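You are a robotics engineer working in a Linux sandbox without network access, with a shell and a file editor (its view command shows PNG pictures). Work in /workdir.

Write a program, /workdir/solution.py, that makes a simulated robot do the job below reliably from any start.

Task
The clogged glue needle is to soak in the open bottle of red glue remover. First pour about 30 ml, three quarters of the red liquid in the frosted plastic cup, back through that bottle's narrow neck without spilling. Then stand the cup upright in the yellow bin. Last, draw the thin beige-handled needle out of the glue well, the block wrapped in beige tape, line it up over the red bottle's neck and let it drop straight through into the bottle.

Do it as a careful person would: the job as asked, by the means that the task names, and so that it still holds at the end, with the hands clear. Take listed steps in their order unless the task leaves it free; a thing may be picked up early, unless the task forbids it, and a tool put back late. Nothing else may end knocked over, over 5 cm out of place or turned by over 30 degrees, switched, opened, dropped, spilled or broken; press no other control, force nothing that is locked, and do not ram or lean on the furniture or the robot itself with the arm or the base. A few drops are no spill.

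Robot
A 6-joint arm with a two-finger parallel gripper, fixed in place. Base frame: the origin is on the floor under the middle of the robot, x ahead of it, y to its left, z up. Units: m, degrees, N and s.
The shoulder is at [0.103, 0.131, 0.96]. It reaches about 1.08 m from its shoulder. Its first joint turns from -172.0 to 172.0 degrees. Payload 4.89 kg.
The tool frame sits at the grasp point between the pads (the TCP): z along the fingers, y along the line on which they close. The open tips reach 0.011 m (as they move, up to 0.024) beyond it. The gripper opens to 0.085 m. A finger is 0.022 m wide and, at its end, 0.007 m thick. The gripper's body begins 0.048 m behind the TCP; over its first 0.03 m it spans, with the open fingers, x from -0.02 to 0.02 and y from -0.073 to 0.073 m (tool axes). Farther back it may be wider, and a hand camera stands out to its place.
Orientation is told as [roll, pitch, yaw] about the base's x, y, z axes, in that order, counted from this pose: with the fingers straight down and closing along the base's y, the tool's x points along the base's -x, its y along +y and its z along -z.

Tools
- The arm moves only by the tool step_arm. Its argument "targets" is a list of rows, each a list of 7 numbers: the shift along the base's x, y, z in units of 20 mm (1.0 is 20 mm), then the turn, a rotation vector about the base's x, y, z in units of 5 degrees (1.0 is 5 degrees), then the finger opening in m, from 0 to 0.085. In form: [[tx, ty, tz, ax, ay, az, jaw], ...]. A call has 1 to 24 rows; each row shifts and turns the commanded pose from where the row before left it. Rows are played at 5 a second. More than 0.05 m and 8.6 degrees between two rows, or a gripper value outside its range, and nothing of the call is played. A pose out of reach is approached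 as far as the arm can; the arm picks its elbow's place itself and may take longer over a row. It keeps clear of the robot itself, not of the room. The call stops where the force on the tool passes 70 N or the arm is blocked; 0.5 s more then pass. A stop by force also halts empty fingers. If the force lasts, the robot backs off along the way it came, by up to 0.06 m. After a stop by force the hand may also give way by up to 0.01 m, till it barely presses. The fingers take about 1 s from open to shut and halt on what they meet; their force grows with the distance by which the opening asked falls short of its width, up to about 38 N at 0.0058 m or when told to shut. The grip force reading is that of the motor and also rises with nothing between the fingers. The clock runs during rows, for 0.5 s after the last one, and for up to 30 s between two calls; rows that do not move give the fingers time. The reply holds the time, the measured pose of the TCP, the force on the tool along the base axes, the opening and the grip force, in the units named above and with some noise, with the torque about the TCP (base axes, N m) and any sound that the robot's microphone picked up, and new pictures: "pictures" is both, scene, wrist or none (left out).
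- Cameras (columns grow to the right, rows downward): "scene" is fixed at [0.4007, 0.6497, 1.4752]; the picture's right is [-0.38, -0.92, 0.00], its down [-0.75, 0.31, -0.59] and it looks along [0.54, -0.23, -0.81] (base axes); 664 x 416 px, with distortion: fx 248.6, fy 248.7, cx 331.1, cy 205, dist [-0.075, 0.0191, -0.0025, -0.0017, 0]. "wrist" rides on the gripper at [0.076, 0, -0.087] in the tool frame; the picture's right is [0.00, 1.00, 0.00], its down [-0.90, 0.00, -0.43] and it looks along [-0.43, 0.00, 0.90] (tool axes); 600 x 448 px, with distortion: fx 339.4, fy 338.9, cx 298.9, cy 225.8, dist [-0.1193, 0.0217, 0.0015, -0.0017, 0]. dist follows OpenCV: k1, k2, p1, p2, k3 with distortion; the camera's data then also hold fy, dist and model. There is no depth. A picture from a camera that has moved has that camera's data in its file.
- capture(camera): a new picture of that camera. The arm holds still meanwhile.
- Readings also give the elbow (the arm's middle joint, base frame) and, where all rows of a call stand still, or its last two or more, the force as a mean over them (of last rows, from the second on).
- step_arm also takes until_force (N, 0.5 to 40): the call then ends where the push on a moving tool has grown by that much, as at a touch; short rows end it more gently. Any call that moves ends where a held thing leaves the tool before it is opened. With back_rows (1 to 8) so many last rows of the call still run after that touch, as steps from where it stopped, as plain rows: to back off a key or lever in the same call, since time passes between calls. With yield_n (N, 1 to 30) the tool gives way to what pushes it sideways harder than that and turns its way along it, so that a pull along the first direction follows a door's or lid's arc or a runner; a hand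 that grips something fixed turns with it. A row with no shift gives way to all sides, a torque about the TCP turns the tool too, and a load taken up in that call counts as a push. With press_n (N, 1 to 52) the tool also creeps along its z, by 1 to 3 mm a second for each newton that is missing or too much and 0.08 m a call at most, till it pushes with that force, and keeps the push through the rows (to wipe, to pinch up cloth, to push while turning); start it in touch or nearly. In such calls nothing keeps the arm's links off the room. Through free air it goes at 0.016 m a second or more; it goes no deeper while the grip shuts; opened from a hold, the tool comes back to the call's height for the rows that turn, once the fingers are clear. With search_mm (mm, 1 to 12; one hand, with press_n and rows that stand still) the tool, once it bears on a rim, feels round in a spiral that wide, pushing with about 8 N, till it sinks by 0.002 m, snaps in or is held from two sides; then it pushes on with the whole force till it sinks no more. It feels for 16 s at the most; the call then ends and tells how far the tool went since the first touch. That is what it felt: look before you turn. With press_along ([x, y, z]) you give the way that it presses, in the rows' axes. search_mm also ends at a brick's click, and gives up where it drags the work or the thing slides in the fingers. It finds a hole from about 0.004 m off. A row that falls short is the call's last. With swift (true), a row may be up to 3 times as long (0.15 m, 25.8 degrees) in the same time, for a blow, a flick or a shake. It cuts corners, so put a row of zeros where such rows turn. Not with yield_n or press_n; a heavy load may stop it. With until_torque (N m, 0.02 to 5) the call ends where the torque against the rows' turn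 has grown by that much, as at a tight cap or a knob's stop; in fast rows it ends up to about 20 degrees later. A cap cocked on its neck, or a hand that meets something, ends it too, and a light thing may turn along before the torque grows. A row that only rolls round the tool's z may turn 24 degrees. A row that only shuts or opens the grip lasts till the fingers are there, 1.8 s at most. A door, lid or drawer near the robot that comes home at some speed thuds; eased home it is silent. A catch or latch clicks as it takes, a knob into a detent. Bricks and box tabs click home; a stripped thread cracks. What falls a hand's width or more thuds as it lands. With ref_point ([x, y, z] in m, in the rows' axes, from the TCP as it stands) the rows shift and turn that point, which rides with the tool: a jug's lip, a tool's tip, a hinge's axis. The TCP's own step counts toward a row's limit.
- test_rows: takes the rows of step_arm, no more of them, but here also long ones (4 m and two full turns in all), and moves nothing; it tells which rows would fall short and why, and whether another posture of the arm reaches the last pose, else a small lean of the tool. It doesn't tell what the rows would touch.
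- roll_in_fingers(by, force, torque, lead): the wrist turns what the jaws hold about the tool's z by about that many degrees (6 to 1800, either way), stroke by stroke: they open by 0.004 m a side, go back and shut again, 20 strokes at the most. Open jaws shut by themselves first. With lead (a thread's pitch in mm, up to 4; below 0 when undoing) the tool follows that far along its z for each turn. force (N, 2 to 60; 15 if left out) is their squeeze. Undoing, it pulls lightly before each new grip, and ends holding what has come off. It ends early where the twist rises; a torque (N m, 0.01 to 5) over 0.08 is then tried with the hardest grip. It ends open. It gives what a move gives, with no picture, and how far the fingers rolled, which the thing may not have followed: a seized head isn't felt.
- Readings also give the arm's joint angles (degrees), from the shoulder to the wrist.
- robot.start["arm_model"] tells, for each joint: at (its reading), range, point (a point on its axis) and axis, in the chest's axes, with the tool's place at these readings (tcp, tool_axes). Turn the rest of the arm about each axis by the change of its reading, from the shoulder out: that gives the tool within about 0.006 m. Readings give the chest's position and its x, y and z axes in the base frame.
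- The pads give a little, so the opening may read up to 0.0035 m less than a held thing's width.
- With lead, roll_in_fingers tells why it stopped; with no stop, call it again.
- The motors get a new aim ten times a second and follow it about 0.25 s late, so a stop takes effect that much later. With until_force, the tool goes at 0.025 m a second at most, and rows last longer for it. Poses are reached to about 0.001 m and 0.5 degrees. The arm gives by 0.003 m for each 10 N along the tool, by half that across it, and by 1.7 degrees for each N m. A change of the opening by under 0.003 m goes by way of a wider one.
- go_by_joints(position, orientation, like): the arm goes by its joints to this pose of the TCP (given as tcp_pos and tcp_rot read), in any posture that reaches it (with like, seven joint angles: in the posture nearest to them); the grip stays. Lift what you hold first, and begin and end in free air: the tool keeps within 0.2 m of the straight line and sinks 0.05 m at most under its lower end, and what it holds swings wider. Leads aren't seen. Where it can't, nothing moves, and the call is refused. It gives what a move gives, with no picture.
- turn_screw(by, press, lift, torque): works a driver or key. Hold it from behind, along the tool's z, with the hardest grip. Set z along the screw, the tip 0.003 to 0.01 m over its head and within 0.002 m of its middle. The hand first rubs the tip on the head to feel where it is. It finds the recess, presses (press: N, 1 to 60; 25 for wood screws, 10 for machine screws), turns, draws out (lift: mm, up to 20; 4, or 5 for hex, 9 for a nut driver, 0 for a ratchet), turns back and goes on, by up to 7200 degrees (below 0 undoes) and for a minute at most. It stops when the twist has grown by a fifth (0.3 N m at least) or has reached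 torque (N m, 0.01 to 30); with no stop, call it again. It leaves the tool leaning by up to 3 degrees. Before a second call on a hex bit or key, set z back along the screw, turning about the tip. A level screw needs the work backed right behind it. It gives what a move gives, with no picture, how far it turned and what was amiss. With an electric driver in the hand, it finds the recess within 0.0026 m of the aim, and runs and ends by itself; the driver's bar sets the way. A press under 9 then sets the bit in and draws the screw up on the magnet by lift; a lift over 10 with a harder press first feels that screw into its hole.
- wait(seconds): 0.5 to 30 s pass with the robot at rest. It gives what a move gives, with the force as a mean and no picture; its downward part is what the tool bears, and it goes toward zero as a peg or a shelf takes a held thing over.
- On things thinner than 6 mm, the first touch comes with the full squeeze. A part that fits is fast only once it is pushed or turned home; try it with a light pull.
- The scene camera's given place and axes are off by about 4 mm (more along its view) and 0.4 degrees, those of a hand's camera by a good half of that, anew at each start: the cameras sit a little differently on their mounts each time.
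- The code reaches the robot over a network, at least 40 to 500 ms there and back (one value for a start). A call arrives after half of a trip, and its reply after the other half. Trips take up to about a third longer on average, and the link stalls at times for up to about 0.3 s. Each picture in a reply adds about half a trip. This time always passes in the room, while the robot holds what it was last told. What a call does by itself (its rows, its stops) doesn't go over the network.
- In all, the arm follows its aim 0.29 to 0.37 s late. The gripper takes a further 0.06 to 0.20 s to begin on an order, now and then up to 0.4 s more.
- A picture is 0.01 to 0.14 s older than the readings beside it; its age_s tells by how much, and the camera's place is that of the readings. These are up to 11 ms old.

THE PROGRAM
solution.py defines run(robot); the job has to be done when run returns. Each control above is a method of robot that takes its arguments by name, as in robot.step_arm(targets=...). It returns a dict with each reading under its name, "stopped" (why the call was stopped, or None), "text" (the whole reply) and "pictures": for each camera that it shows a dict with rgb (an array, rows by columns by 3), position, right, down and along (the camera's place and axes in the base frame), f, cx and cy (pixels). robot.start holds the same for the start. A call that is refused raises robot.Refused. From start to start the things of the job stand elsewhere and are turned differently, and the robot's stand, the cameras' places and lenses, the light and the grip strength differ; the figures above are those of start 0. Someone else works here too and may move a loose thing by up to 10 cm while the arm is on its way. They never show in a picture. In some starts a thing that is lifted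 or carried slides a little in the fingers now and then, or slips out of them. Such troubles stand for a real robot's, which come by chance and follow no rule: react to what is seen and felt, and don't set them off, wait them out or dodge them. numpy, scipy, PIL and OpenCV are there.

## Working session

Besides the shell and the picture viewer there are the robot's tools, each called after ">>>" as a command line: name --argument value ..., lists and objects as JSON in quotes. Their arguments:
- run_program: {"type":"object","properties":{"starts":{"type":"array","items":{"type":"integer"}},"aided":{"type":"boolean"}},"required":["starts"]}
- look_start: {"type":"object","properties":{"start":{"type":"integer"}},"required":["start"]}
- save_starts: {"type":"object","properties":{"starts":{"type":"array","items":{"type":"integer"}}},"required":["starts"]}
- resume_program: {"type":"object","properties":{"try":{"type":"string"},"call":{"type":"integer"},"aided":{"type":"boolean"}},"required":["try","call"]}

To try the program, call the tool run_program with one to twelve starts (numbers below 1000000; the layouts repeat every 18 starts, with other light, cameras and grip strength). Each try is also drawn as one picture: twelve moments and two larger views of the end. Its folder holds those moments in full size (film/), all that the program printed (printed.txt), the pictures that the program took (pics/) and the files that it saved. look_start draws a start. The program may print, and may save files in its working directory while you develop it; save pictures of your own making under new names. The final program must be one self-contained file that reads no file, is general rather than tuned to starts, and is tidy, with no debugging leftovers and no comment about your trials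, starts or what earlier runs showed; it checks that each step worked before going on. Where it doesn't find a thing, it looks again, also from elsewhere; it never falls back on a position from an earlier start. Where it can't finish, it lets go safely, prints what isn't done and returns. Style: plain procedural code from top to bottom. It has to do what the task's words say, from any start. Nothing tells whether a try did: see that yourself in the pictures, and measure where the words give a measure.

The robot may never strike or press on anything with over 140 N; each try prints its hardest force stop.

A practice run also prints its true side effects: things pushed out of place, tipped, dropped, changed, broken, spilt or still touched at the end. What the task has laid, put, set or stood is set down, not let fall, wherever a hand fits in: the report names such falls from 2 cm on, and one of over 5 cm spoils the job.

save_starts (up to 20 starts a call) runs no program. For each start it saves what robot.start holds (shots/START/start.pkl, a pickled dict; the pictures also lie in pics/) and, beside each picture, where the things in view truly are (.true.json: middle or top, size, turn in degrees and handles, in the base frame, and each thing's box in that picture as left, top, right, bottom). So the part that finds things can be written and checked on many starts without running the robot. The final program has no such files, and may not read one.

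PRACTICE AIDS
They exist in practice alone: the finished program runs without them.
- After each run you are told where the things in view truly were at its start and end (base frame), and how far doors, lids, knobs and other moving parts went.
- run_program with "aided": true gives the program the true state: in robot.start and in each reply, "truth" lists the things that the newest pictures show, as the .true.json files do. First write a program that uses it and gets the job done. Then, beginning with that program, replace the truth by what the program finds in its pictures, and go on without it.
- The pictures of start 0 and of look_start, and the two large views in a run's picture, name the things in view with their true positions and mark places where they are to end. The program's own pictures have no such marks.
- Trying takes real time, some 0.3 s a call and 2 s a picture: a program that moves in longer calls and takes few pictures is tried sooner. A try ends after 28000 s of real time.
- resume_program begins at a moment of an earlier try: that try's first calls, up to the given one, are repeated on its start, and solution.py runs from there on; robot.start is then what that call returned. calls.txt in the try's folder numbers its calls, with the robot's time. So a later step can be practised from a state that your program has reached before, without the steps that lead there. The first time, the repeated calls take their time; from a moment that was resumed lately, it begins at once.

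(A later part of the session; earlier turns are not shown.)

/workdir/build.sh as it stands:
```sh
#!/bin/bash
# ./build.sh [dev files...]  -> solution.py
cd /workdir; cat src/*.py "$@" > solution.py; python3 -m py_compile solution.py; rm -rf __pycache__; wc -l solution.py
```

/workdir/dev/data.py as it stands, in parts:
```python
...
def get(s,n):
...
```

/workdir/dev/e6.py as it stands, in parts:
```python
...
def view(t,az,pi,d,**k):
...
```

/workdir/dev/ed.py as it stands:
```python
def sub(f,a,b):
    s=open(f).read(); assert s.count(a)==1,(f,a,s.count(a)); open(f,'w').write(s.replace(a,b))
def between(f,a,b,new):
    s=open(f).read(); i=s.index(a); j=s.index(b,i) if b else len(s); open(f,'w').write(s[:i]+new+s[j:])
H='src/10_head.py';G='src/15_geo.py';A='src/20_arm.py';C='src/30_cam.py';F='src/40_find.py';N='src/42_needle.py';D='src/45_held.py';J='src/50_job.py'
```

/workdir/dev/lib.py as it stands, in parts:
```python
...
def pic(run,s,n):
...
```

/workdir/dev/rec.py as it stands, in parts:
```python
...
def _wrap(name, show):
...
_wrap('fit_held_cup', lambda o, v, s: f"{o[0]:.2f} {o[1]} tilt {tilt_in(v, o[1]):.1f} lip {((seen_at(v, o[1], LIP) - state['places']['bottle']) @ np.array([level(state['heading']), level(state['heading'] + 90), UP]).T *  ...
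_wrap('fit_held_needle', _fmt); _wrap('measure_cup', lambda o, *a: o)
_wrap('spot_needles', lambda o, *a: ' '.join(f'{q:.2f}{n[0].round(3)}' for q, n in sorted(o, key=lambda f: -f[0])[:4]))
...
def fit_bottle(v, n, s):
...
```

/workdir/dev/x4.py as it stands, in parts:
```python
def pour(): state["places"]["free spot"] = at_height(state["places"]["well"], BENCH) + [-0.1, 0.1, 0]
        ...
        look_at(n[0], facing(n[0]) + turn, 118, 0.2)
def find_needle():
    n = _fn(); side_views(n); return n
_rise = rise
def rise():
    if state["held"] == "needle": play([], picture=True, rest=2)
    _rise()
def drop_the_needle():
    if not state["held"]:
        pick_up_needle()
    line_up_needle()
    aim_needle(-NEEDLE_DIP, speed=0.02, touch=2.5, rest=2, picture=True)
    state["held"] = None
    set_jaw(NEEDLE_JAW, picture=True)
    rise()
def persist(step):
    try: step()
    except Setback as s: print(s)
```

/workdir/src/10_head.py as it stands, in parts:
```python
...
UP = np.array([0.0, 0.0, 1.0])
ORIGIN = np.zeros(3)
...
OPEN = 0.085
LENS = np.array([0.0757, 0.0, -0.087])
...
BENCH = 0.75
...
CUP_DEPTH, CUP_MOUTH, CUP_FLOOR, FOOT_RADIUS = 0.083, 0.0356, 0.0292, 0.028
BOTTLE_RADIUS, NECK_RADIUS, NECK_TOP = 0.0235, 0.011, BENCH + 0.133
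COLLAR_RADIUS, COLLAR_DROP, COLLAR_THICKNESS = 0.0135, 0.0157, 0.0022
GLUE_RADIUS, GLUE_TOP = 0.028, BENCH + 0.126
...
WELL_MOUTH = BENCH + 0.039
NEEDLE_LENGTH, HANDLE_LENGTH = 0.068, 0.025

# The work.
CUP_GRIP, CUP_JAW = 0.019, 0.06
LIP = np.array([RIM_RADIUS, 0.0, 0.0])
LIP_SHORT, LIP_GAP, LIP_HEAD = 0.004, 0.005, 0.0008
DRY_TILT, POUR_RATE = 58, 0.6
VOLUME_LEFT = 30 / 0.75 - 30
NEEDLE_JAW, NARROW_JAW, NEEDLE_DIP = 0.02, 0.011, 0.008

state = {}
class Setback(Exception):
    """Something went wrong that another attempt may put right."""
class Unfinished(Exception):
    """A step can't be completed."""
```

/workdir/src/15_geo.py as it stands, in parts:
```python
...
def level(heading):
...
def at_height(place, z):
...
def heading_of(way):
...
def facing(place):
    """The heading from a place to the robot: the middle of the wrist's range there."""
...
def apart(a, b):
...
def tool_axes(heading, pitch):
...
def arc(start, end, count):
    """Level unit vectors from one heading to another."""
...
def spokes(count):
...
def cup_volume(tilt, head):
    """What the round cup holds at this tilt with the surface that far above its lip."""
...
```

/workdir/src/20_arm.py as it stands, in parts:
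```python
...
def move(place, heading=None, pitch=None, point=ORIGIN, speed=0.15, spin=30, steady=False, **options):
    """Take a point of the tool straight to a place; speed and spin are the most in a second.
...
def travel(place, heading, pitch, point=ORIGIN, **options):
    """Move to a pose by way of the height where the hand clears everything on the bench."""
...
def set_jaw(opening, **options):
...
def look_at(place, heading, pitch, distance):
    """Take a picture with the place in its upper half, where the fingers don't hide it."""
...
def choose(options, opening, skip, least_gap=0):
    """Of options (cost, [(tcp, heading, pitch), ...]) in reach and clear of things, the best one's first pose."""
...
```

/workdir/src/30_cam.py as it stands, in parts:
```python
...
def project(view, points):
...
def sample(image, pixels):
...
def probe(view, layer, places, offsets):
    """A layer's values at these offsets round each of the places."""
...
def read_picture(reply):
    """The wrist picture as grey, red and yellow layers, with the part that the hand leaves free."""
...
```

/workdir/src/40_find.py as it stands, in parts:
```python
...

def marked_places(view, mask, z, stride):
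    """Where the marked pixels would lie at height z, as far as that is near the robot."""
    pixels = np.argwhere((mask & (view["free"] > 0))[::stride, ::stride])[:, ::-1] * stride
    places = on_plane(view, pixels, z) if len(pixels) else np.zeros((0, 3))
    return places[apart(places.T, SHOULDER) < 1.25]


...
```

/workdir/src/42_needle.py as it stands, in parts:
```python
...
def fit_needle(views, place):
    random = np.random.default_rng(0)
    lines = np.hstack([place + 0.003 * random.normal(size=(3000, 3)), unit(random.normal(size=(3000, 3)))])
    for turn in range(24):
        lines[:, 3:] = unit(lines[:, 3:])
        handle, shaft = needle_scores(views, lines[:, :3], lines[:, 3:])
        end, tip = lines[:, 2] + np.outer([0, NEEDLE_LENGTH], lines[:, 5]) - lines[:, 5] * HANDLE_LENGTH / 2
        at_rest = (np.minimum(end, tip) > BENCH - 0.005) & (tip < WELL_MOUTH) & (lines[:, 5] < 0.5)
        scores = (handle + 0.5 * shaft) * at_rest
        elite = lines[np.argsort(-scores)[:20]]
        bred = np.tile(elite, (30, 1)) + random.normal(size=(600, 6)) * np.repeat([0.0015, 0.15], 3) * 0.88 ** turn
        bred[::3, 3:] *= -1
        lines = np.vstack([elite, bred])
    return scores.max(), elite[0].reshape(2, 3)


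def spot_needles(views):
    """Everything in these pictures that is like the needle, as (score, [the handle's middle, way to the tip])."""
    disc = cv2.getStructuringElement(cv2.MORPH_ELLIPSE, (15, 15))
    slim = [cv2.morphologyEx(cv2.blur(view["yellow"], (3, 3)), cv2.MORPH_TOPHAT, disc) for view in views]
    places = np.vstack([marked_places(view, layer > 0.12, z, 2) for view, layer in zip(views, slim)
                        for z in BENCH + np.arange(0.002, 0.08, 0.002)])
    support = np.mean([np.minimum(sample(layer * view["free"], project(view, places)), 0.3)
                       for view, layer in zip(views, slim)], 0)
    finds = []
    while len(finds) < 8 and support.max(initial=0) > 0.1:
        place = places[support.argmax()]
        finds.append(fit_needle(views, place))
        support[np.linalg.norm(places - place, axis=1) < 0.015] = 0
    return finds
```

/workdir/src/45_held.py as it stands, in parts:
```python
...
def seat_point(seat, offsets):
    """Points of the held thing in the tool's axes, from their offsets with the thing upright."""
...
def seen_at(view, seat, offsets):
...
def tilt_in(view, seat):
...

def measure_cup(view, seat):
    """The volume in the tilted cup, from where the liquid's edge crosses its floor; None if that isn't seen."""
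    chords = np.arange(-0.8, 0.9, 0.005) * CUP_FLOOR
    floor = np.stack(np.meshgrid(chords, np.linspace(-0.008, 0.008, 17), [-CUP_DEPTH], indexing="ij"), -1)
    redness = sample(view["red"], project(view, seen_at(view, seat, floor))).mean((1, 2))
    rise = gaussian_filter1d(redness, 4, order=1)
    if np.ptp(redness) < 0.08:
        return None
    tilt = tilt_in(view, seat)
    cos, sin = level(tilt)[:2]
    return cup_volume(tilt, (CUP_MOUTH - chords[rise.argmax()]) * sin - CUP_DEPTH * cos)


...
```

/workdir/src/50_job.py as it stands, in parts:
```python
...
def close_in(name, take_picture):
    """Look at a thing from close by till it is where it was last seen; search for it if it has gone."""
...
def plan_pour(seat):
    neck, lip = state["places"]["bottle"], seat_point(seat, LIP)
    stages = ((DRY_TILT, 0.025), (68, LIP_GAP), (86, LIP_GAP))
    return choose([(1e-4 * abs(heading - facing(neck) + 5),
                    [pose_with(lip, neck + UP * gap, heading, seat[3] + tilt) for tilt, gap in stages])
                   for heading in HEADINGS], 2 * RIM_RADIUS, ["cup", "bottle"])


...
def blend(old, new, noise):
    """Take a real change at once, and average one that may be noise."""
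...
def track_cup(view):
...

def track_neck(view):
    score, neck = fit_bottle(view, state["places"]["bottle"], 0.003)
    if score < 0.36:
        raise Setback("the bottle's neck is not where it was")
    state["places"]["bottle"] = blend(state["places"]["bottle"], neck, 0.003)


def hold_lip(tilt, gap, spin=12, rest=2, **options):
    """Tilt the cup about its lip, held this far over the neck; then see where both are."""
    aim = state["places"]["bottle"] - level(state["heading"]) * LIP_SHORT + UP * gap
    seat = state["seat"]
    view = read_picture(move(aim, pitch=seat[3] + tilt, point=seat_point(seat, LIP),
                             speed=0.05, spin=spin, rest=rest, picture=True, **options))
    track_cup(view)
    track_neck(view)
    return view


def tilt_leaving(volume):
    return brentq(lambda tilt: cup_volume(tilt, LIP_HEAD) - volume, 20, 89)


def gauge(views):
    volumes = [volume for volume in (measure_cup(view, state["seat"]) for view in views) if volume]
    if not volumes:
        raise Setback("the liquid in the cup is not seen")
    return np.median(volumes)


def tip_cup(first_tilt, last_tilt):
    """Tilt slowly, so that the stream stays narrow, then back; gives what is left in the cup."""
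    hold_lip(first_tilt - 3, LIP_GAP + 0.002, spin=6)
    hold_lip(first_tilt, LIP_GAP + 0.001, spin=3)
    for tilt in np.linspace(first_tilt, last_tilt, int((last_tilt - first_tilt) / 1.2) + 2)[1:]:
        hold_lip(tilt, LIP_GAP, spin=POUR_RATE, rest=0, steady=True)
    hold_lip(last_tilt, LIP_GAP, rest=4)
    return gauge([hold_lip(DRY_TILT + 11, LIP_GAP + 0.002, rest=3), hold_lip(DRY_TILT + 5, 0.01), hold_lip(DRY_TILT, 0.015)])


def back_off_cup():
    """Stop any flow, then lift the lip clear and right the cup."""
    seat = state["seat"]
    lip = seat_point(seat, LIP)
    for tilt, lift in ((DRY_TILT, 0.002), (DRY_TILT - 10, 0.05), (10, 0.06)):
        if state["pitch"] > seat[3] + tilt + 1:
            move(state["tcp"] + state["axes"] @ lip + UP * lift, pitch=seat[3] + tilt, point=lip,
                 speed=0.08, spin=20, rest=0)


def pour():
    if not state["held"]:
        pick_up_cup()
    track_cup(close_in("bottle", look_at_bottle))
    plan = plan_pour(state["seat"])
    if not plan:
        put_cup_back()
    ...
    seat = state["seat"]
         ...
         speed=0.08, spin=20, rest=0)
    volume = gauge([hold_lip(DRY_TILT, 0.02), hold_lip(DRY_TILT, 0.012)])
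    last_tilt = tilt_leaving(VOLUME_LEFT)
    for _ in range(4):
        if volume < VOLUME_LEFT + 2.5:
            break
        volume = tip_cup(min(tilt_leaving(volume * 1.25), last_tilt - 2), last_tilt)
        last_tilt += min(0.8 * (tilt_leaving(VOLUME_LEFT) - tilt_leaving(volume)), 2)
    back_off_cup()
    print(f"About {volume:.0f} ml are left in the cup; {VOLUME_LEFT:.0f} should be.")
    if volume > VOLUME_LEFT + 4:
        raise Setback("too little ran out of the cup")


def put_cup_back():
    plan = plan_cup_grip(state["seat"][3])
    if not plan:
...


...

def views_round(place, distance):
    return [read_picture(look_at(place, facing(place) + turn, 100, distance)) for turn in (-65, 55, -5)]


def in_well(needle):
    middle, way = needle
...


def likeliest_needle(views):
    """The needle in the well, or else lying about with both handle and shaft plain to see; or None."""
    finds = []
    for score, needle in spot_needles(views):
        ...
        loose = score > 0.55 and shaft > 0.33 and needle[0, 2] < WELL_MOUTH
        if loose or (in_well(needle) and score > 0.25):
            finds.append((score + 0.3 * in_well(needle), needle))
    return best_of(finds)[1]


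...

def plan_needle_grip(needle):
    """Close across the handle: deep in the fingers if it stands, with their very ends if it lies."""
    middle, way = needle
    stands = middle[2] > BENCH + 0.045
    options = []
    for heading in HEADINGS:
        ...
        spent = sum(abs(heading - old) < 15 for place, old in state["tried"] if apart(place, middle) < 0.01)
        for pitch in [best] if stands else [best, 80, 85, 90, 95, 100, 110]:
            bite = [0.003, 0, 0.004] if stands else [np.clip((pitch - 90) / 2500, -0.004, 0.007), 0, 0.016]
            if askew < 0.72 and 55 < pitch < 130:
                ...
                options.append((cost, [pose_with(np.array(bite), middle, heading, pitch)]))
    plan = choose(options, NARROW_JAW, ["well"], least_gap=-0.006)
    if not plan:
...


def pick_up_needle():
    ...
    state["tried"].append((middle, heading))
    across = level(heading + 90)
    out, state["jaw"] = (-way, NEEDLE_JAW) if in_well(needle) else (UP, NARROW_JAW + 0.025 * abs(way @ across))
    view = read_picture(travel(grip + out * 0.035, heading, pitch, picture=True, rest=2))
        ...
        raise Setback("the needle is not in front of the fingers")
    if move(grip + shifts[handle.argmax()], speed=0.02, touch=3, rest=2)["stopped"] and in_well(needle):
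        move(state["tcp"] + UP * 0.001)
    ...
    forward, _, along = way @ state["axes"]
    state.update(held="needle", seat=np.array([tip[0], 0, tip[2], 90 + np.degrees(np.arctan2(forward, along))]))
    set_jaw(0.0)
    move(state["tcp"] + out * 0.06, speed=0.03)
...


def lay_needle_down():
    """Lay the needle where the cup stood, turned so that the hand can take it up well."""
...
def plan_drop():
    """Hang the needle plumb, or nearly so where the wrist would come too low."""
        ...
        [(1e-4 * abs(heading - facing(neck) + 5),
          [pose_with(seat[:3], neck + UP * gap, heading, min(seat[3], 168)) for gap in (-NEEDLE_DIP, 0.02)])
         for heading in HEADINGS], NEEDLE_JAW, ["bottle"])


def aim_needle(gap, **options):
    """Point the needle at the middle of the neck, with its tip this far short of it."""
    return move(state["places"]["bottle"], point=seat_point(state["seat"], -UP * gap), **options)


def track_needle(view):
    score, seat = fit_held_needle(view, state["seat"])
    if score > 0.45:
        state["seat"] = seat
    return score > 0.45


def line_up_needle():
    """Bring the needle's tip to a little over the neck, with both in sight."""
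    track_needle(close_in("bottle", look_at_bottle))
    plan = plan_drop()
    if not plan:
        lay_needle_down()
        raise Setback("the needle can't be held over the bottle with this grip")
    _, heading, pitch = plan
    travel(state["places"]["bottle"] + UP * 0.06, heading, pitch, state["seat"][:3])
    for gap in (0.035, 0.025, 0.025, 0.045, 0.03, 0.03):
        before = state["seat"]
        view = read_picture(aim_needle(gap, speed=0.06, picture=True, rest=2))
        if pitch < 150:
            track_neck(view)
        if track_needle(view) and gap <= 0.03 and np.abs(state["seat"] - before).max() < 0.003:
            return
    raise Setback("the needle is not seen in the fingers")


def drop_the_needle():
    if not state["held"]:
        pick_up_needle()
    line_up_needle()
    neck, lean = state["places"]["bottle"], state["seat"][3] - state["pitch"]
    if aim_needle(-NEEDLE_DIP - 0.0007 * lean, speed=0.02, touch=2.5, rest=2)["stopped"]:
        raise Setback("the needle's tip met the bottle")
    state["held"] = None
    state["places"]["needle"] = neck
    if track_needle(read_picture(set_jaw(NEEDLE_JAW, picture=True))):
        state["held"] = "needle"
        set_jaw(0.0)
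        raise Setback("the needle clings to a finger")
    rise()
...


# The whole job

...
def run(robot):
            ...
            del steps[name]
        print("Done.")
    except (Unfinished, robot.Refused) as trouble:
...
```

View /workdir/pics/m.png

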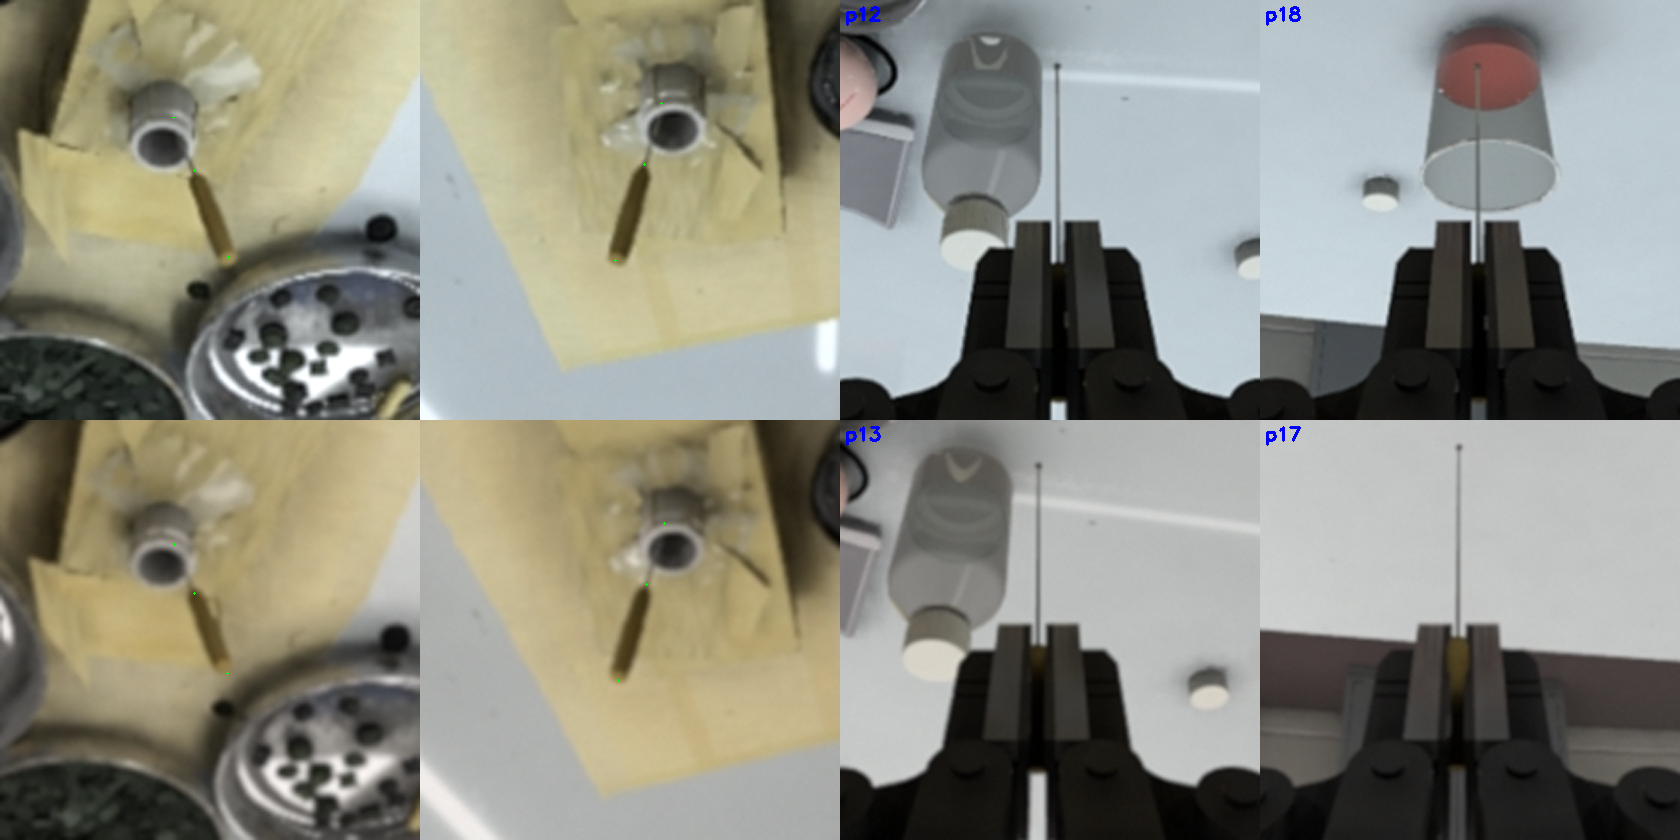

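```bash
cd /workdir && cp -r src /tmp/src_bak1 && python3 - <<'E'
exec(open('dev/ed.py').read())
between(D,'def measure_cup',None,'''def needle_marks(view, seat, stations):
    """How much each station along the needle's line looks like its tip, its handle's start and its handle's end."""
    pixels = project(view, seen_at(view, seat, stations[:, None] * UP))
    thin = cv2.morphologyEx(view["grey"], cv2.MORPH_BLACKHAT, np.ones((1, 9)))
    thin = np.tanh(sample(cv2.dilate(thin, np.ones((1, 11))), pixels) / 0.15)
    shaft = np.mean([np.interp(stations + ahead, stations, thin) for ahead in np.linspace(0.001, 0.018, 18)], 0)
    blue = np.log(sample(cv2.blur(view["pale"] * (1 - view["yellow"]), (5, 1)), pixels) + 0.05)
    tip, change = gaussian_filter1d([thin, blue], 6, order=1) * 20
    return np.maximum([tip * shaft, np.tanh(-change), np.tanh(change)], 0) + 0.2 * np.abs([0 * tip, change, change])


def fit_held_needle(view, seat):
    """Of the slides and turns from this seat that put the needle's marks in place, take the least."""
    stations = np.arange(-0.045, 0.09, 0.0001)
    marks = needle_marks(view, seat, stations)
    lens = tool_axes(0, seat[3]) @ (LENS - seat[:3])

    def matches(across, along, turn):
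        aside = across + np.multiply.outer(NEEDLE_MARKS - NEEDLE_MARKS[1], -np.radians(turn))
        heights = along + np.multiply.outer(NEEDLE_MARKS, np.cos(np.radians(turn)))
        seen = lens[2] + (heights - lens[2]) * lens[0] / (lens[0] - aside)
        return [np.interp(station, stations, mark) for station, mark in zip(seen, marks)]

    def cost(slide):
        return 0.06 * ((slide[0] / 0.004) ** 2 + (slide[1] / 0.02) ** 2 + (slide[2] / 3) ** 2) - sum(matches(*slide))

    slides = np.mgrid[-0.012:0.0121:0.001, -0.034:0.012:0.0002, -9:9.1:1.5].reshape(3, -1)
    simplex = slides[:, cost(slides).argmin()] + np.vstack([ORIGIN, np.diag([0.001, 0.0005, 1])])
    across, along, turn = minimize(cost, simplex[0], method="Nelder-Mead", options={"initial_simplex": simplex}).x
    tip, start, end = matches(across, along, turn)
    shift = np.array([across + NEEDLE_MARKS[1] * np.radians(turn), 0, along])
    return min(tip, (start + end) / 2), np.r_[seat_point(seat, shift), seat[3] + turn]
''')
sub(H,'NEEDLE_LENGTH, HANDLE_LENGTH = 0.068, 0.025\n','NEEDLE_LENGTH, HANDLE_LENGTH = 0.068, 0.025\nNEEDLE_MARKS = np.array([-0.001, 0.043, 0.069])\n')
E
cd dev; cat > z.py <<'E'
from lib import *
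run=24; import matplotlib
out=[]
for d in sorted(glob.glob(f'/workdir/runs/{run:03d}_start*')):
    s=int(d.split('start')[1]); ps=[l.split() for l in open(d+'/log.txt') if l[0]=='p']; rows=[]
    for p in ps[7:]:
        n=int(p[0][1:]); r=pic(run,s,n); v=read_picture(r)
        t=[x for x in r['truth'] if 'needle' in str(x)]
        if not t or not state['held']: continue
        t=t[0]; m=(np.array(t['centre'])-v['tcp'])@v['tool']
        pitch=tilt_in(v,np.zeros(4))%360+t['tilt']
        seat=np.r_[m,pitch]; seat[:3]=seat_point(seat,-UP*.034); seat[1]=0
        st=np.arange(-0.045,0.09,0.0001); M=needle_marks(v,seat,st)
        i=[np.argmax(k*(np.abs(st-g)<0.005)) for k,g in zip(M,(0,.043,.068))]
        rows.append(np.r_[st[i]*1000,M[[0,1,2],i],pitch])
    rows=np.array(rows); print(s,rows.mean(0).round(2),(rows[:,1]-rows[:,0]).round(1),(rows[:,2]-rows[:,0]).round(1),rows[:,3:6].min(0).round(2)); out.append(np.median(rows,0))
print(np.mean(out,0),np.std(out,0))
E
sed -i 's/; import matplotlib//' z.py; python3 z.py
```

```text
13 [ -1.1   43.69  67.11   1.15   1.26   1.52 120.95] [44.9 45.1 45.  44.9 44.7 44.7 44.2] [68.2 68.4 68.5 68.4 68.2 68.2 67.6] [0.94 1.14 1.45]
18 [ -1.96  43.09  66.24   1.06   1.46   1.46 120.96] [44.9 45.1 45.4 45.5 44.9 45.2 44.3] [68.1 68.3 68.6 68.6 68.2 68.2 67.4] [0.8  1.42 1.38]
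20 [ -0.95  44.17  66.96   0.33   1.44   1.48 121.08] [44.9 45.2 45.2 45.4 45.3 45.2 45.2 45.1 44.9 44.8] [67.9 68.2 67.9 68.2 68.2 68.  68.  67.7 67.5 67.5] [0.03 1.37 1.42]
21 [ -0.49  44.14  67.13   1.1    1.23   1.48 123.21] [44.6 44.6 44.4 44.4 44.9 44.4 45.1] [67.6 67.6 67.3 67.2 68.  67.3 68.3] [0.99 1.17 1.33]
3 [ -1.17  44.09  67.24   1.11   1.52   1.55 121.16] [45.3 45.5 45.3 45.3 45.5 45.3 44.6] [68.4 68.6 68.5 68.5 68.7 68.4 67.8] [0.86 1.5  1.49]
5 [ -1.77  43.4   66.56   1.12   1.5    1.56 120.98] [45.  45.2 45.  45.  45.3 45.3 45.4] [68.1 68.4 68.1 68.1 68.5 68.4 68.7] [0.98 1.44 1.45]
7 [ -1.31  43.53  66.29   0.93   1.17   1.4  122.29] [45.1 44.9 44.9 44.8 44.9 44.7 44.6] [67.9 67.7 67.6 67.5 67.7 67.4 67.4] [0.66 1.14 1.3 ]
9 [ -1.37  43.47  66.51   1.05   1.21   1.46 120.44] [44.8 45.  44.6 44.6 45.  45.  44.9] [67.7 68.  67.7 67.7 68.  68.1 68. ] [0.65 1.12 1.39]
[ -1.3     43.7125  66.7625   0.9876   1.3238   1.4468 121.2359] [0.4899 0.3855 0.3638 0.3308 0.1576 0.0664 0.7932]
```

```bash
cd /workdir && python3 - <<'E'
exec(open('dev/ed.py').read())
sub(H,'[-0.001, 0.043, 0.069]','[-0.0013, 0.0437, 0.0668]')
sub(D,'''    thin = cv2.morphologyEx(view["grey"], cv2.MORPH_BLACKHAT, np.ones((1, 9)))
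''','''    thin = sum(cv2.morphologyEx(view[layer], cv2.MORPH_BLACKHAT, np.ones((1, 9))) for layer in ("grey", "red"))
''')
sub(D,'''    return np.maximum([tip * shaft, np.tanh(-change), np.tanh(change)], 0) + 0.2 * np.abs([0 * tip, change, change])
''','''    change = np.tanh(change) / 2 + np.tanh(change / 4)
    return np.maximum([tip * shaft, -change, change], 0)
''')
sub(D,'''    tip, start, end = matches(across, along, turn)
''','')
sub(D,'return min(tip, (start + end) / 2), np.r_','return matches(across, along, turn), np.r_')
E
cd dev; cat > t_n8.py <<'E'
from lib import *
R=tool_axes(0,120)
for run in map(int,sys.argv[1:]):
  for d in sorted(glob.glob(f'/workdir/runs/{run:03d}_start*')):
    s=int(d.split('start')[1]); ps=[l.split() for l in open(d+'/log.txt') if l[0]=='p']; rows=[]; seat0=None
    for p in ps[7:]:
        n=int(p[0][1:]); r=pic(run,s,n)
        if p[4].endswith('set_jaw'):
            v=read_picture(r); rows.append('open '+' '.join(f"{min(fit_held_needle(v,state['seat']+[0,y,0,0])[0]):.2f}" for y in (-.008,.008)))
        if state['held']!='needle': seat0=None; continue
        v=read_picture(r)
        if seat0 is None: seat0=state['seat']
        t0=time.time(); q,se=fit_held_needle(v,seat0); dt=time.time()-t0
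        t=[x for x in r.get('truth',[]) if 'needle' in str(x)]
        if t:
            t=t[0]; m=(np.array(t['centre'])-v['tcp'])@v['tool']; pitch=tilt_in(v,np.zeros(4))%360+t['tilt']
        else: m=seat_point(seat0,UP*.034); pitch=seat0[3]
        e=tool_axes(0,se[3])@(seat_point(se,UP*.034)-m)*1000
        rows.append(f'({min(q):.1f} {e[0]:.1f} {e[2]:.1f} {se[3]-pitch:.1f})')
    print(run,s,' '.join(rows))
print(dt)
E
python3 t_n8.py 24 23 21 17
```

```text
24 13 (1.0 0.5 0.8 -0.4) (1.1 0.5 0.5 -0.3) (0.8 0.2 0.2 0.1) (0.8 0.2 0.2 -0.0) (0.7 -0.1 0.0 -0.1) (0.7 0.1 0.3 -0.3) (0.7 -0.4 -0.3 -0.4) open 0.00 0.00
24 18 (1.0 0.5 -0.2 -0.5) (1.1 0.8 -0.4 -0.4) (1.0 1.0 -0.1 -0.2) (1.0 1.0 0.0 -0.1) (1.0 1.0 -0.2 -0.8) (1.0 0.7 -0.4 -0.4) (0.8 0.4 -0.4 -1.1) open 0.00 0.00
24 20 (0.9 -0.6 -0.2 0.1) (1.0 -0.5 0.1 0.3) (0.6 -1.7 -0.5 1.1) (0.6 -1.2 -0.6 1.1) (0.6 -1.1 0.1 1.0) (0.4 -1.2 0.1 0.8) (0.4 -0.9 0.2 1.2) (0.5 -2.1 -0.1 1.0) (0.4 -1.9 0.1 1.0) (0.4 -1.9 -0.8 1.2)
24 21 (0.9 0.1 1.0 -0.8) (0.9 -0.1 0.5 -0.7) (0.8 -0.7 0.4 -0.5) (0.8 -0.6 0.4 -0.7) (0.8 0.4 -0.1 -0.3) (0.8 -0.9 -0.1 -0.3) (0.8 0.7 0.2 -0.4) open 0.00 0.01
24 3 (1.1 -0.2 0.1 0.7) (1.1 0.0 0.8 0.7) (1.1 -0.1 0.0 0.8) (1.0 -0.1 0.0 0.8) (1.1 0.3 0.4 0.6) (1.1 -0.2 0.9 0.6) (0.8 0.0 0.2 -0.5) open 0.00 0.00
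24 5 (1.1 0.5 0.5 -0.3) (1.0 0.9 0.2 -0.3) (1.1 0.7 0.2 -0.5) (1.1 0.7 0.2 -0.4) (1.0 0.8 -0.4 -0.1) (1.1 0.8 0.2 -0.1) (1.0 1.2 -0.3 -0.2) open 0.00 0.00
24 7 (0.8 -1.1 -0.6 0.7) (0.8 -1.4 -1.2 0.7) (0.8 -1.6 -1.6 0.6) (0.7 -1.6 -1.5 0.6) (0.7 -1.0 -0.4 0.1) (0.7 -1.4 -0.7 0.1) (0.7 -1.7 -0.4 0.0) open 0.01 0.00
24 9 (1.0 -0.9 0.2 0.2) (1.0 -0.4 -0.7 0.3) (0.7 -1.0 -0.8 0.1) (0.7 -1.1 -0.8 0.1) (0.7 -1.5 -1.1 0.9) (0.7 -1.0 -0.5 0.8) (0.7 -1.3 -1.2 0.7) open 0.00 0.00
23 12 (0.9 0.7 0.5 0.6) (1.0 0.8 0.5 0.6) (1.0 1.0 0.7 0.5) open 0.00 0.00
23 13 (1.0 3.3 2.8 2.4) (1.0 3.3 2.8 2.4) (1.1 3.1 2.7 2.6) open 0.00 0.00
23 14 (0.9 -0.0 -0.5 1.4) (1.0 0.1 -0.5 1.3) (1.0 0.0 -0.5 1.2) open 0.01 0.00
23 15 (0.9 1.5 1.3 1.8) (1.0 1.7 1.3 1.7) (1.0 1.7 1.4 1.6) open 0.01 0.00
23 16 (0.9 0.4 1.5 0.9) (0.6 0.7 1.5 0.6) (0.9 0.7 1.5 0.8) open 0.01 0.00
23 17 (0.9 -0.6 0.1 0.4) (0.9 -0.3 0.3 0.3) (0.9 -0.6 0.2 0.5) open 0.00 0.02
23 18 (0.6 2.7 -23.9 1.0) (0.7 2.7 -23.9 1.0) (0.7 3.0 -23.7 1.0) open 0.00 0.00
23 19 (0.9 -0.2 0.1 -0.6) (0.5 0.0 0.3 -0.8) (0.5 -0.1 0.2 -0.7) open 0.00 0.01
23 20 (1.0 0.4 1.9 1.1) (1.0 0.5 1.9 1.2) (1.0 0.5 2.0 1.1) open 0.00 0.00
23 21 (0.8 3.1 0.4 1.6) (0.8 3.5 0.6 1.4) (0.8 3.4 0.7 1.3) open 0.00 0.00
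23 22 (1.0 0.7 0.2 2.2) (0.8 1.5 0.5 1.6) (1.0 1.2 0.5 2.0) open 0.00 0.00
23 23 (1.0 1.3 0.7 -0.9) (1.0 1.4 0.7 -0.8) (1.0 1.2 0.6 -0.6) open 0.00 0.00
21 18 (0.8 0.7 -8.2 1.0) (0.8 0.8 -8.1 1.1) (0.8 1.1 -8.0 1.0) open 0.00 0.00
21 19 (0.9 1.0 0.6 -0.4) (0.6 0.5 0.4 0.2) (0.6 0.4 0.4 0.3) open 0.50 0.02
21 20 (0.9 1.4 -5.4 0.5) (0.9 1.0 -5.7 0.6) (0.9 1.7 -5.3 0.3) open 0.00 0.00
21 21 (0.8 1.7 -9.1 0.4) (0.8 0.9 -9.7 1.0) (0.8 1.0 -9.7 0.9) open 0.00 0.00
21 22 (0.9 0.5 -1.1 1.0) (0.9 0.6 -1.1 1.0) (0.9 0.5 -1.1 1.0) open 0.02 0.00
21 23 (1.1 1.0 1.0 0.4) (1.0 0.8 0.9 0.4) (1.1 0.8 0.8 0.4) open 0.00 0.01
17 0 
17 1 
17 10 
17 11 
17 2 
17 3 (0.6 -1.4 1.6 -2.0) (0.9 -1.6 0.2 -1.8) (0.9 -1.2 1.0 -1.6) open 0.01 0.00
17 4 
17 5 (0.4 0.7 -0.5 1.4) (0.9 0.9 0.7 -4.7) (0.9 1.6 0.3 -4.5) open 0.01 0.00
17 6 
17 7 (0.9 -0.7 -1.0 0.1) (0.8 -0.3 -0.4 0.3) (0.8 -1.0 -0.3 0.3) open 0.00 0.00
17 8 
17 9 
0.015324592590332031
```

```bash
cd /workdir && python3 - <<'E'
exec(open('dev/ed.py').read())
sub(D,'return matches(across, along, turn), np.r_','return min(matches(across, along, turn)), np.r_')
sub(H,'''LIP_SHORT, LIP_GAP, LIP_HEAD = 0.004, 0.005, 0.0008
DRY_TILT, POUR_RATE = 58, 0.6
VOLUME_LEFT = 30 / 0.75 - 30
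''','''LIP_AHEAD, LIP_GAP, LIP_HEAD = 0.0015, 0.002, 0.0013
DRY_TILT, POUR_RATE = 58, 0.6
TO_POUR, CUP_FILL = 30, 30 / 0.75
''')
sub(H,'BOTTLE_RADIUS, NECK_RADIUS, NECK_TOP = 0.0235, 0.011, BENCH + 0.133','BOTTLE_RADIUS, NECK_RADIUS, NECK_TOP = 0.0235, 0.011, BENCH + 0.133\nPOOL_RADIUS, BOTTLE_ML_PER_METRE = 0.0221, 1630')
sub(F,'''def marked_places(''','''def read_level(view, neck):
    """The height of the liquid in the bottle, from the far edge of its surface."""
    away = heading_of(neck - view["place"])
    middles = np.linspace(at_height(neck, BENCH + 0.06), at_height(neck, NECK_TOP - 0.025), 500)
    redness = probe(view, "red", middles, POOL_RADIUS * arc(away - 70, away + 70, 40))
    fall = np.tanh(-gaussian_filter1d(redness, 6, axis=0, order=1) / 0.004).mean(1)
    return fall.max(), middles[fall.argmax(), 2]


def marked_places(''')
sub(J,'stages = ((DRY_TILT, 0.025), (68, LIP_GAP), (86, LIP_GAP))','stages = ((DRY_TILT, 0.025), (68, 0.005), (86, LIP_GAP))')
between(J,'def track_neck','def back_off_cup','''def track_neck(view):
    """Check that the neck is still there. Its distance shows only from well above."""
    score, neck = fit_bottle(view, state["places"]["bottle"], 0.003)
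    if score < 0.33:
        raise Setback("the bottle's neck is not where it was")
    if view["place"][2] - neck[2] > 0.3 * apart(view["place"], neck):
        state["places"]["bottle"] = blend(state["places"]["bottle"], neck, 0.003)


def hold_lip(tilt, lift=0.0, spin=12, rest=2, **options):
    """Tilt the cup about its lip, over the neck, with its wall just clear of it; then see where both are."""
    sag = (NECK_RADIUS + LIP_AHEAD) * (1 / np.tan(np.radians(tilt)) - (CUP_MOUTH - CUP_FLOOR) / CUP_DEPTH)
    aim = state["places"]["bottle"] + level(state["heading"]) * LIP_AHEAD + UP * (LIP_GAP + sag + lift)
    seat = state["seat"]
    view = read_picture(move(aim, pitch=seat[3] + tilt, point=seat_point(seat, LIP),
                             speed=0.05, spin=spin, rest=rest, picture=True, **options))
    track_cup(view)
    track_neck(view)
    return view


def volume_poured():
    """By how much the bottle has filled, read with the cup tilted too little to pour."""
    readings = [read_level(hold_lip(DRY_TILT + more, 0.002), state["places"]["bottle"]) for more in (2, 5)]
    heights = [height for score, height in readings if score > 0.4]
    if not heights or np.ptp(heights) > 0.002:
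        raise Setback("the level in the bottle is not seen clearly")
    return (np.mean(heights) - state.setdefault("first level", np.mean(heights))) * BOTTLE_ML_PER_METRE


def tilt_pouring(volume):
    """The tilt at which this much has run out of the cup."""
    return brentq(lambda tilt: CUP_FILL - cup_volume(tilt, LIP_HEAD) - volume, 20, 89)


def tip_cup(first_tilt, last_tilt):
    """Tilt slowly, so that the stream stays narrow; then back, and let the last drop fall."""
    hold_lip(first_tilt, spin=3)
    for tilt in np.linspace(first_tilt, last_tilt, int((last_tilt - first_tilt) / 1.2) + 2)[1:]:
        hold_lip(tilt, spin=POUR_RATE, rest=0, steady=True)
    hold_lip(last_tilt, rest=4)
    hold_lip(last_tilt - 11, rest=3)


''')
between(J,'    volume = gauge([hold_lip(DRY_TILT, 0.02)','def put_cup_back','''    hold_lip(DRY_TILT, 0.012)
    poured, last_tilt = volume_poured(), tilt_pouring(TO_POUR)
    while poured < 0.9 * TO_POUR and last_tilt < 85:
        tip_cup(tilt_pouring(poured) - 2.5, last_tilt)
        poured = volume_poured()
        last_tilt += np.clip(0.4 * (TO_POUR - poured), 0, 2)
    back_off_cup()
    print(f"About {poured:.0f} ml have gone into the bottle.")
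    if abs(poured - TO_POUR) > 0.2 * TO_POUR:
        print(f"Not done as asked: it should have been {TO_POUR} ml.")


''')
between(J,'def views_round','def in_well','''def views_round(place, distance, pitch=100, swing=60):
    return [read_picture(look_at(place, facing(place) - 5 + turn, pitch, distance)) for turn in (-swing, swing, 0)]


''')
sub(J,'''    """The needle in the well, or else lying about with both handle and shaft plain to see; or None."""
''','''    """The needle in the well, caught in the neck, or lying about with handle and shaft plain to see; or None."""
''')
sub(J,'''        if loose or (in_well(needle) and score > 0.25):
            finds.append((score + 0.3 * in_well(needle), needle))
''','''        lodged = score > 0.25 and (stands_in("well", needle) or stands_in("bottle", needle))
        if loose or lodged:
            finds.append((score + 0.3 * lodged, needle))
''')
between(J,'def in_well','def likeliest','''def stands_in(name, needle):
    middle, way = needle
    mouth = state["places"][name] - middle
    return way[2] < -0.8 and mouth @ way > 0.005 and np.linalg.norm(np.cross(mouth, way)) < 0.011


''')
between(J,'def find_needle','def plan_needle_grip','''def find_needle():
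    places = state["places"]
    if apart(places.get("needle", places["well"]), places["well"]) < 0.03:
        close_in("well", lambda: look_at(places["well"], facing(places["well"]), 90, 0.3))
        places["needle"] = places["well"]
        needle = likeliest_needle(views_round(places["well"] + UP * 0.02, 0.22, pitch=118, swing=75))
        if needle is not None and stands_in("well", needle):
            return needle
    last = at_height(places["needle"], WELL_MOUTH)
    for place in [last, *(last + 0.13 * spokes(4))]:
        needle = likeliest_needle(views_round(place, 0.29))
        if needle is not None:
            return needle
    raise Unfinished("the needle can't be found")


''')
sub(J,'''    """Close across the handle: deep in the fingers if it stands, with their very ends if it lies."""
    middle, way = needle
    stands = middle[2] > BENCH + 0.045
''','''    """Close across the handle: deep in the fingers at the well, elsewhere with their very ends."""
    middle, way = needle
    holders = [name for name in ("well", "bottle") if stands_in(name, needle)]
''')
sub(J,'''        for pitch in [best] if stands else [best, 80, 85, 90, 95, 100, 110]:
            bite = [0.003, 0, 0.004] if stands else [''','''        for pitch in [best] if holders else [best, 80, 85, 90, 95, 100, 110]:
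            bite = [0.003, 0, 0.004] if "well" in holders else [''')
sub(J,'choose(options, NARROW_JAW, ["well"], least','choose(options, NARROW_JAW, ["well", *holders], least')
sub(J,'''    across = level(heading + 90)
    out, state["jaw"] = (-way, NEEDLE_JAW) if in_well(needle) else''','''    across, in_well = level(heading + 90), stands_in("well", needle)
    out, state["jaw"] = (-way, NEEDLE_JAW) if in_well else''')
sub(J,'["stopped"] and in_well(needle):','["stopped"] and in_well:')
sub(J,'''    state.update(held="needle", seat=np.array([tip[0], 0, tip[2], 90 + np.degrees(np.arctan2(forward, along))]))
''','''    state["held"] = "needle"
    state["seat"] = state["first seat"] = np.array([tip[0], 0, tip[2], 90 + np.degrees(np.arctan2(forward, along))])
''')
sub(J,'min(seat[3], 168))','min(seat[3], STEEPEST_DROP))')
sub(H,'NEEDLE_JAW, NARROW_JAW, NEEDLE_DIP = 0.02, 0.011, 0.008','NEEDLE_JAW, NARROW_JAW, NEEDLE_DIP, STEEPEST_DROP = 0.02, 0.011, 0.008, 168')
between(J,'def aim_needle','# The whole job','''def aim_needle(gap, **options):
    """Point the needle at the middle of the neck, with its tip this far short of it."""
    seat = state["seat"]
    reply = move(state["places"]["bottle"], pitch=min(seat[3], STEEPEST_DROP), point=seat_point(seat, -UP * gap),
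                 spin=10, rest=2, picture=True, **options)
    if reply["stopped"]:
        raise Setback("the needle's tip met the bottle")
    return read_picture(reply)


def track_needle(view):
    """Note how the needle sits in the fingers; tells whether it is seen to sit as it did before."""
    before = state["seat"]
    score, seat = fit_held_needle(view, state["first seat"])
    if score < 0.25:
        return False
    state["seat"] = seat
    return np.linalg.norm((seat - before)[:3]) < 0.0025


def line_up_needle():
    """Bring the needle's tip to a little over the neck, with both in sight."""
    track_needle(close_in("bottle", look_at_bottle))
    plan = plan_drop()
    if not plan:
        lay_needle_down()
        raise Setback("the needle can't be held over the bottle with this grip")
    _, heading, pitch = plan
    travel(state["places"]["bottle"] + UP * 0.06, heading, pitch, state["seat"][:3])
    for gap in (0.035, 0.025, 0.025, 0.045, 0.03, 0.03):
        view = aim_needle(gap, speed=0.06)
        if pitch < 150:
            track_neck(view)
        if track_needle(view) and gap <= 0.03:
            return
    raise Setback("the needle is not seen in the fingers")


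def drop_the_needle():
    if not state["held"]:
        pick_up_needle()
    line_up_needle()
    neck = state["places"]["needle"] = state["places"]["bottle"]
    dip = NEEDLE_DIP + 0.0007 * max(state["seat"][3] - STEEPEST_DROP, 0)
    for _ in range(2):
        if track_needle(aim_needle(-dip, speed=0.02, touch=2.5)):
            break
    state["held"] = None
    set_jaw(NEEDLE_JAW)
    if set_jaw(0.0)["gripper_width"] > 0.002:
        state["held"] = "needle"
        raise Setback("the needle clings to a finger")
    rise()
    set_jaw(OPEN)
    if likeliest_needle(views_round(at_height(neck, BENCH), 0.34)) is not None:
        raise Setback("the needle is not down in the bottle")


''')
sub(N,'''        at_rest = (np.minimum(end, tip) > BENCH - 0.005) & (tip < WELL_MOUTH) & (lines[:, 5] < 0.5)
''','''        supported = (tip < WELL_MOUTH) | (end > NECK_TOP) & (lines[:, 5] < -0.8)
        at_rest = supported & (np.minimum(end, tip) > BENCH - 0.005) & (lines[:, 5] < 0.5)
''')
sub(N,'for z in BENCH + np.arange(0.002, 0.08, 0.002)])','for z in [*np.arange(BENCH + 0.002, BENCH + 0.08, 0.002), NECK_TOP + HANDLE_LENGTH / 2]])')
sub('dev/rec.py',"_wrap('measure_cup', lambda o, *a: o)","_wrap('read_level', _fmt); _wrap('volume_poured', lambda o, *a: o)")
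E
grep -n "in_well\|VOLUME_LEFT\|LIP_SHORT" src/*; cd dev; cat > z.py <<'E'
from lib import *
print([round(tilt_pouring(v),2) for v in (0,20,25,27,30,33)])
for run in (21,23):
  for d in sorted(glob.glob(f'/workdir/runs/{run:03d}_start*')):
    s=int(d.split('start')[1]); ps=[l.split() for l in open(d+'/log.txt') if l[0]=='p']
    V=[read_picture(pic(run,s,int(p[0][1:]))) for p in ps if p[4]=='drop_the_needle/views_round'][:3]
    f=spot_needles(V)
    el=[]
    for p in ps:
        if 'hold_lip' in p[4] and len(el)<7:
            v=read_picture(pic(run,s,int(p[0][1:]))); n=state['places']['bottle']; el.append((v['place'][2]-n[2])/apart(v['place'],n))
    print(run,s,[(round(q,2),n[0,2].round(3)) for q,n in f if stands_in('bottle',n) or stands_in('well',n)],likeliest_needle(V) is not None,np.round(el,2))
E
python3 z.py
```

```text
src/50_job.py:333:    across, in_well = level(heading + 90), stands_in("well", needle)
src/50_job.py:334:    out, state["jaw"] = (-way, NEEDLE_JAW) if in_well else (UP, NARROW_JAW + 0.025 * abs(way @ across))
src/50_job.py:340:    if move(grip + shifts[handle.argmax()], speed=0.02, touch=3, rest=2)["stopped"] and in_well:
[70.64, 76.77, 78.6, 79.39, 80.65, 82.04]
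21 18 [] False [0.84 0.72 0.5  0.42 0.38 0.35 0.33]
21 19 [] False [0.87 0.76 0.52 0.43 0.4  0.37 0.34]
21 20 [] False [0.75 0.63 0.42 0.33 0.3  0.27 0.24]
21 21 [] False [0.92 0.65 0.42 0.33 0.29 0.29 0.25]
21 22 [] False [0.85 0.75 0.51 0.44 0.4  0.36 0.34]
21 23 [] False [0.85 0.75 0.51 0.43 0.39 0.36 0.35]
23 12 [] False [0.83 0.71 0.47 0.39 0.35 0.33 0.3 ]
23 13 [] False [0.77 0.69 0.42 0.36 0.32 0.3  0.26]
23 14 [] False [0.79 0.68 0.47 0.4  0.36 0.34 0.31]
23 15 [] False [0.8  0.7  0.45 0.38 0.35 0.32 0.3 ]
23 16 [] False [0.74 0.65 0.42 0.35 0.32 0.29 0.25]
23 17 [] False [0.85 0.76 0.52 0.44 0.41 0.37 0.34]
23 18 [(np.float32(0.9), np.float64(0.894))] True [0.77 0.67 0.44 0.37 0.34 0.32 0.29]
23 19 [] False [0.84 0.74 0.49 0.41 0.38 0.35 0.33]
23 20 [] False [0.64 0.53 0.3  0.23 0.2  0.16 0.14]
23 21 [] False [0.87 0.75 0.5  0.42 0.38 0.35 0.32]
23 22 [] False [0.8  0.71 0.46 0.39 0.36 0.32 0.31]
23 23 [] False [0.81 0.69 0.47 0.39 0.34 0.33 0.3 ]
```

```bash
cd /workdir && python3 - <<'E'
exec(open('dev/ed.py').read())
sub(J,'> 0.3 * apart(view["place"], neck)','> 0.4 * apart(view["place"], neck)')
sub(J,'tilt_pouring(poured) - 2.5','tilt_pouring(poured) - 3')
sub(J,'print("Done.")','print("All steps were carried out.")')
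E
cat > dev/x5.py <<'E'
import os
_s = int(os.getcwd().split('start')[-1])
LIP_HEAD = -0.001 if _s % 2 else LIP_HEAD
_off = [{0: (180, 7.5), 1: (180, 8), 2: (0, 7.5), 3: (90, 8), 4: (-90, 7.5), 5: (180, 7), 20: (0, 8), 7: (135, 8)}[_s]]
_sj = set_jaw
def set_jaw(opening, **k):
    if opening == NEEDLE_JAW and _off:
        a, d = _off.pop(); move(state["tcp"] + level(state["heading"] + a) * d / 1000, speed=0.01, rest=2)
    return _sj(opening, **k)
E
cat > dev/brief.py <<'E'
import sys,re,glob
for f in sorted(glob.glob(f'/workdir/runs/{int(sys.argv[1]):03d}_start*/log.txt')):
    L=open(f).read()
    print(f.split('/')[-2],'poured',[round(float(x),1) for x in re.findall(r'volume_poured (\S+)',L)],'levels',[(float(q),round(float(z)*1000-800,1)) for q,z in re.findall(r'read_level (\S+) (\S+)',L)],
      'neck min',min(re.findall(r' neck (\S+)',L),default=0),'cup min',min(re.findall(r'fit_held_cup (\S+)',L),default=0),'needle min',min(re.findall(r'fit_held_needle (\S+)',L),default=0))
E
./build.sh dev/x5.py dev/rec.py
```

```text
1245 solution.py
```

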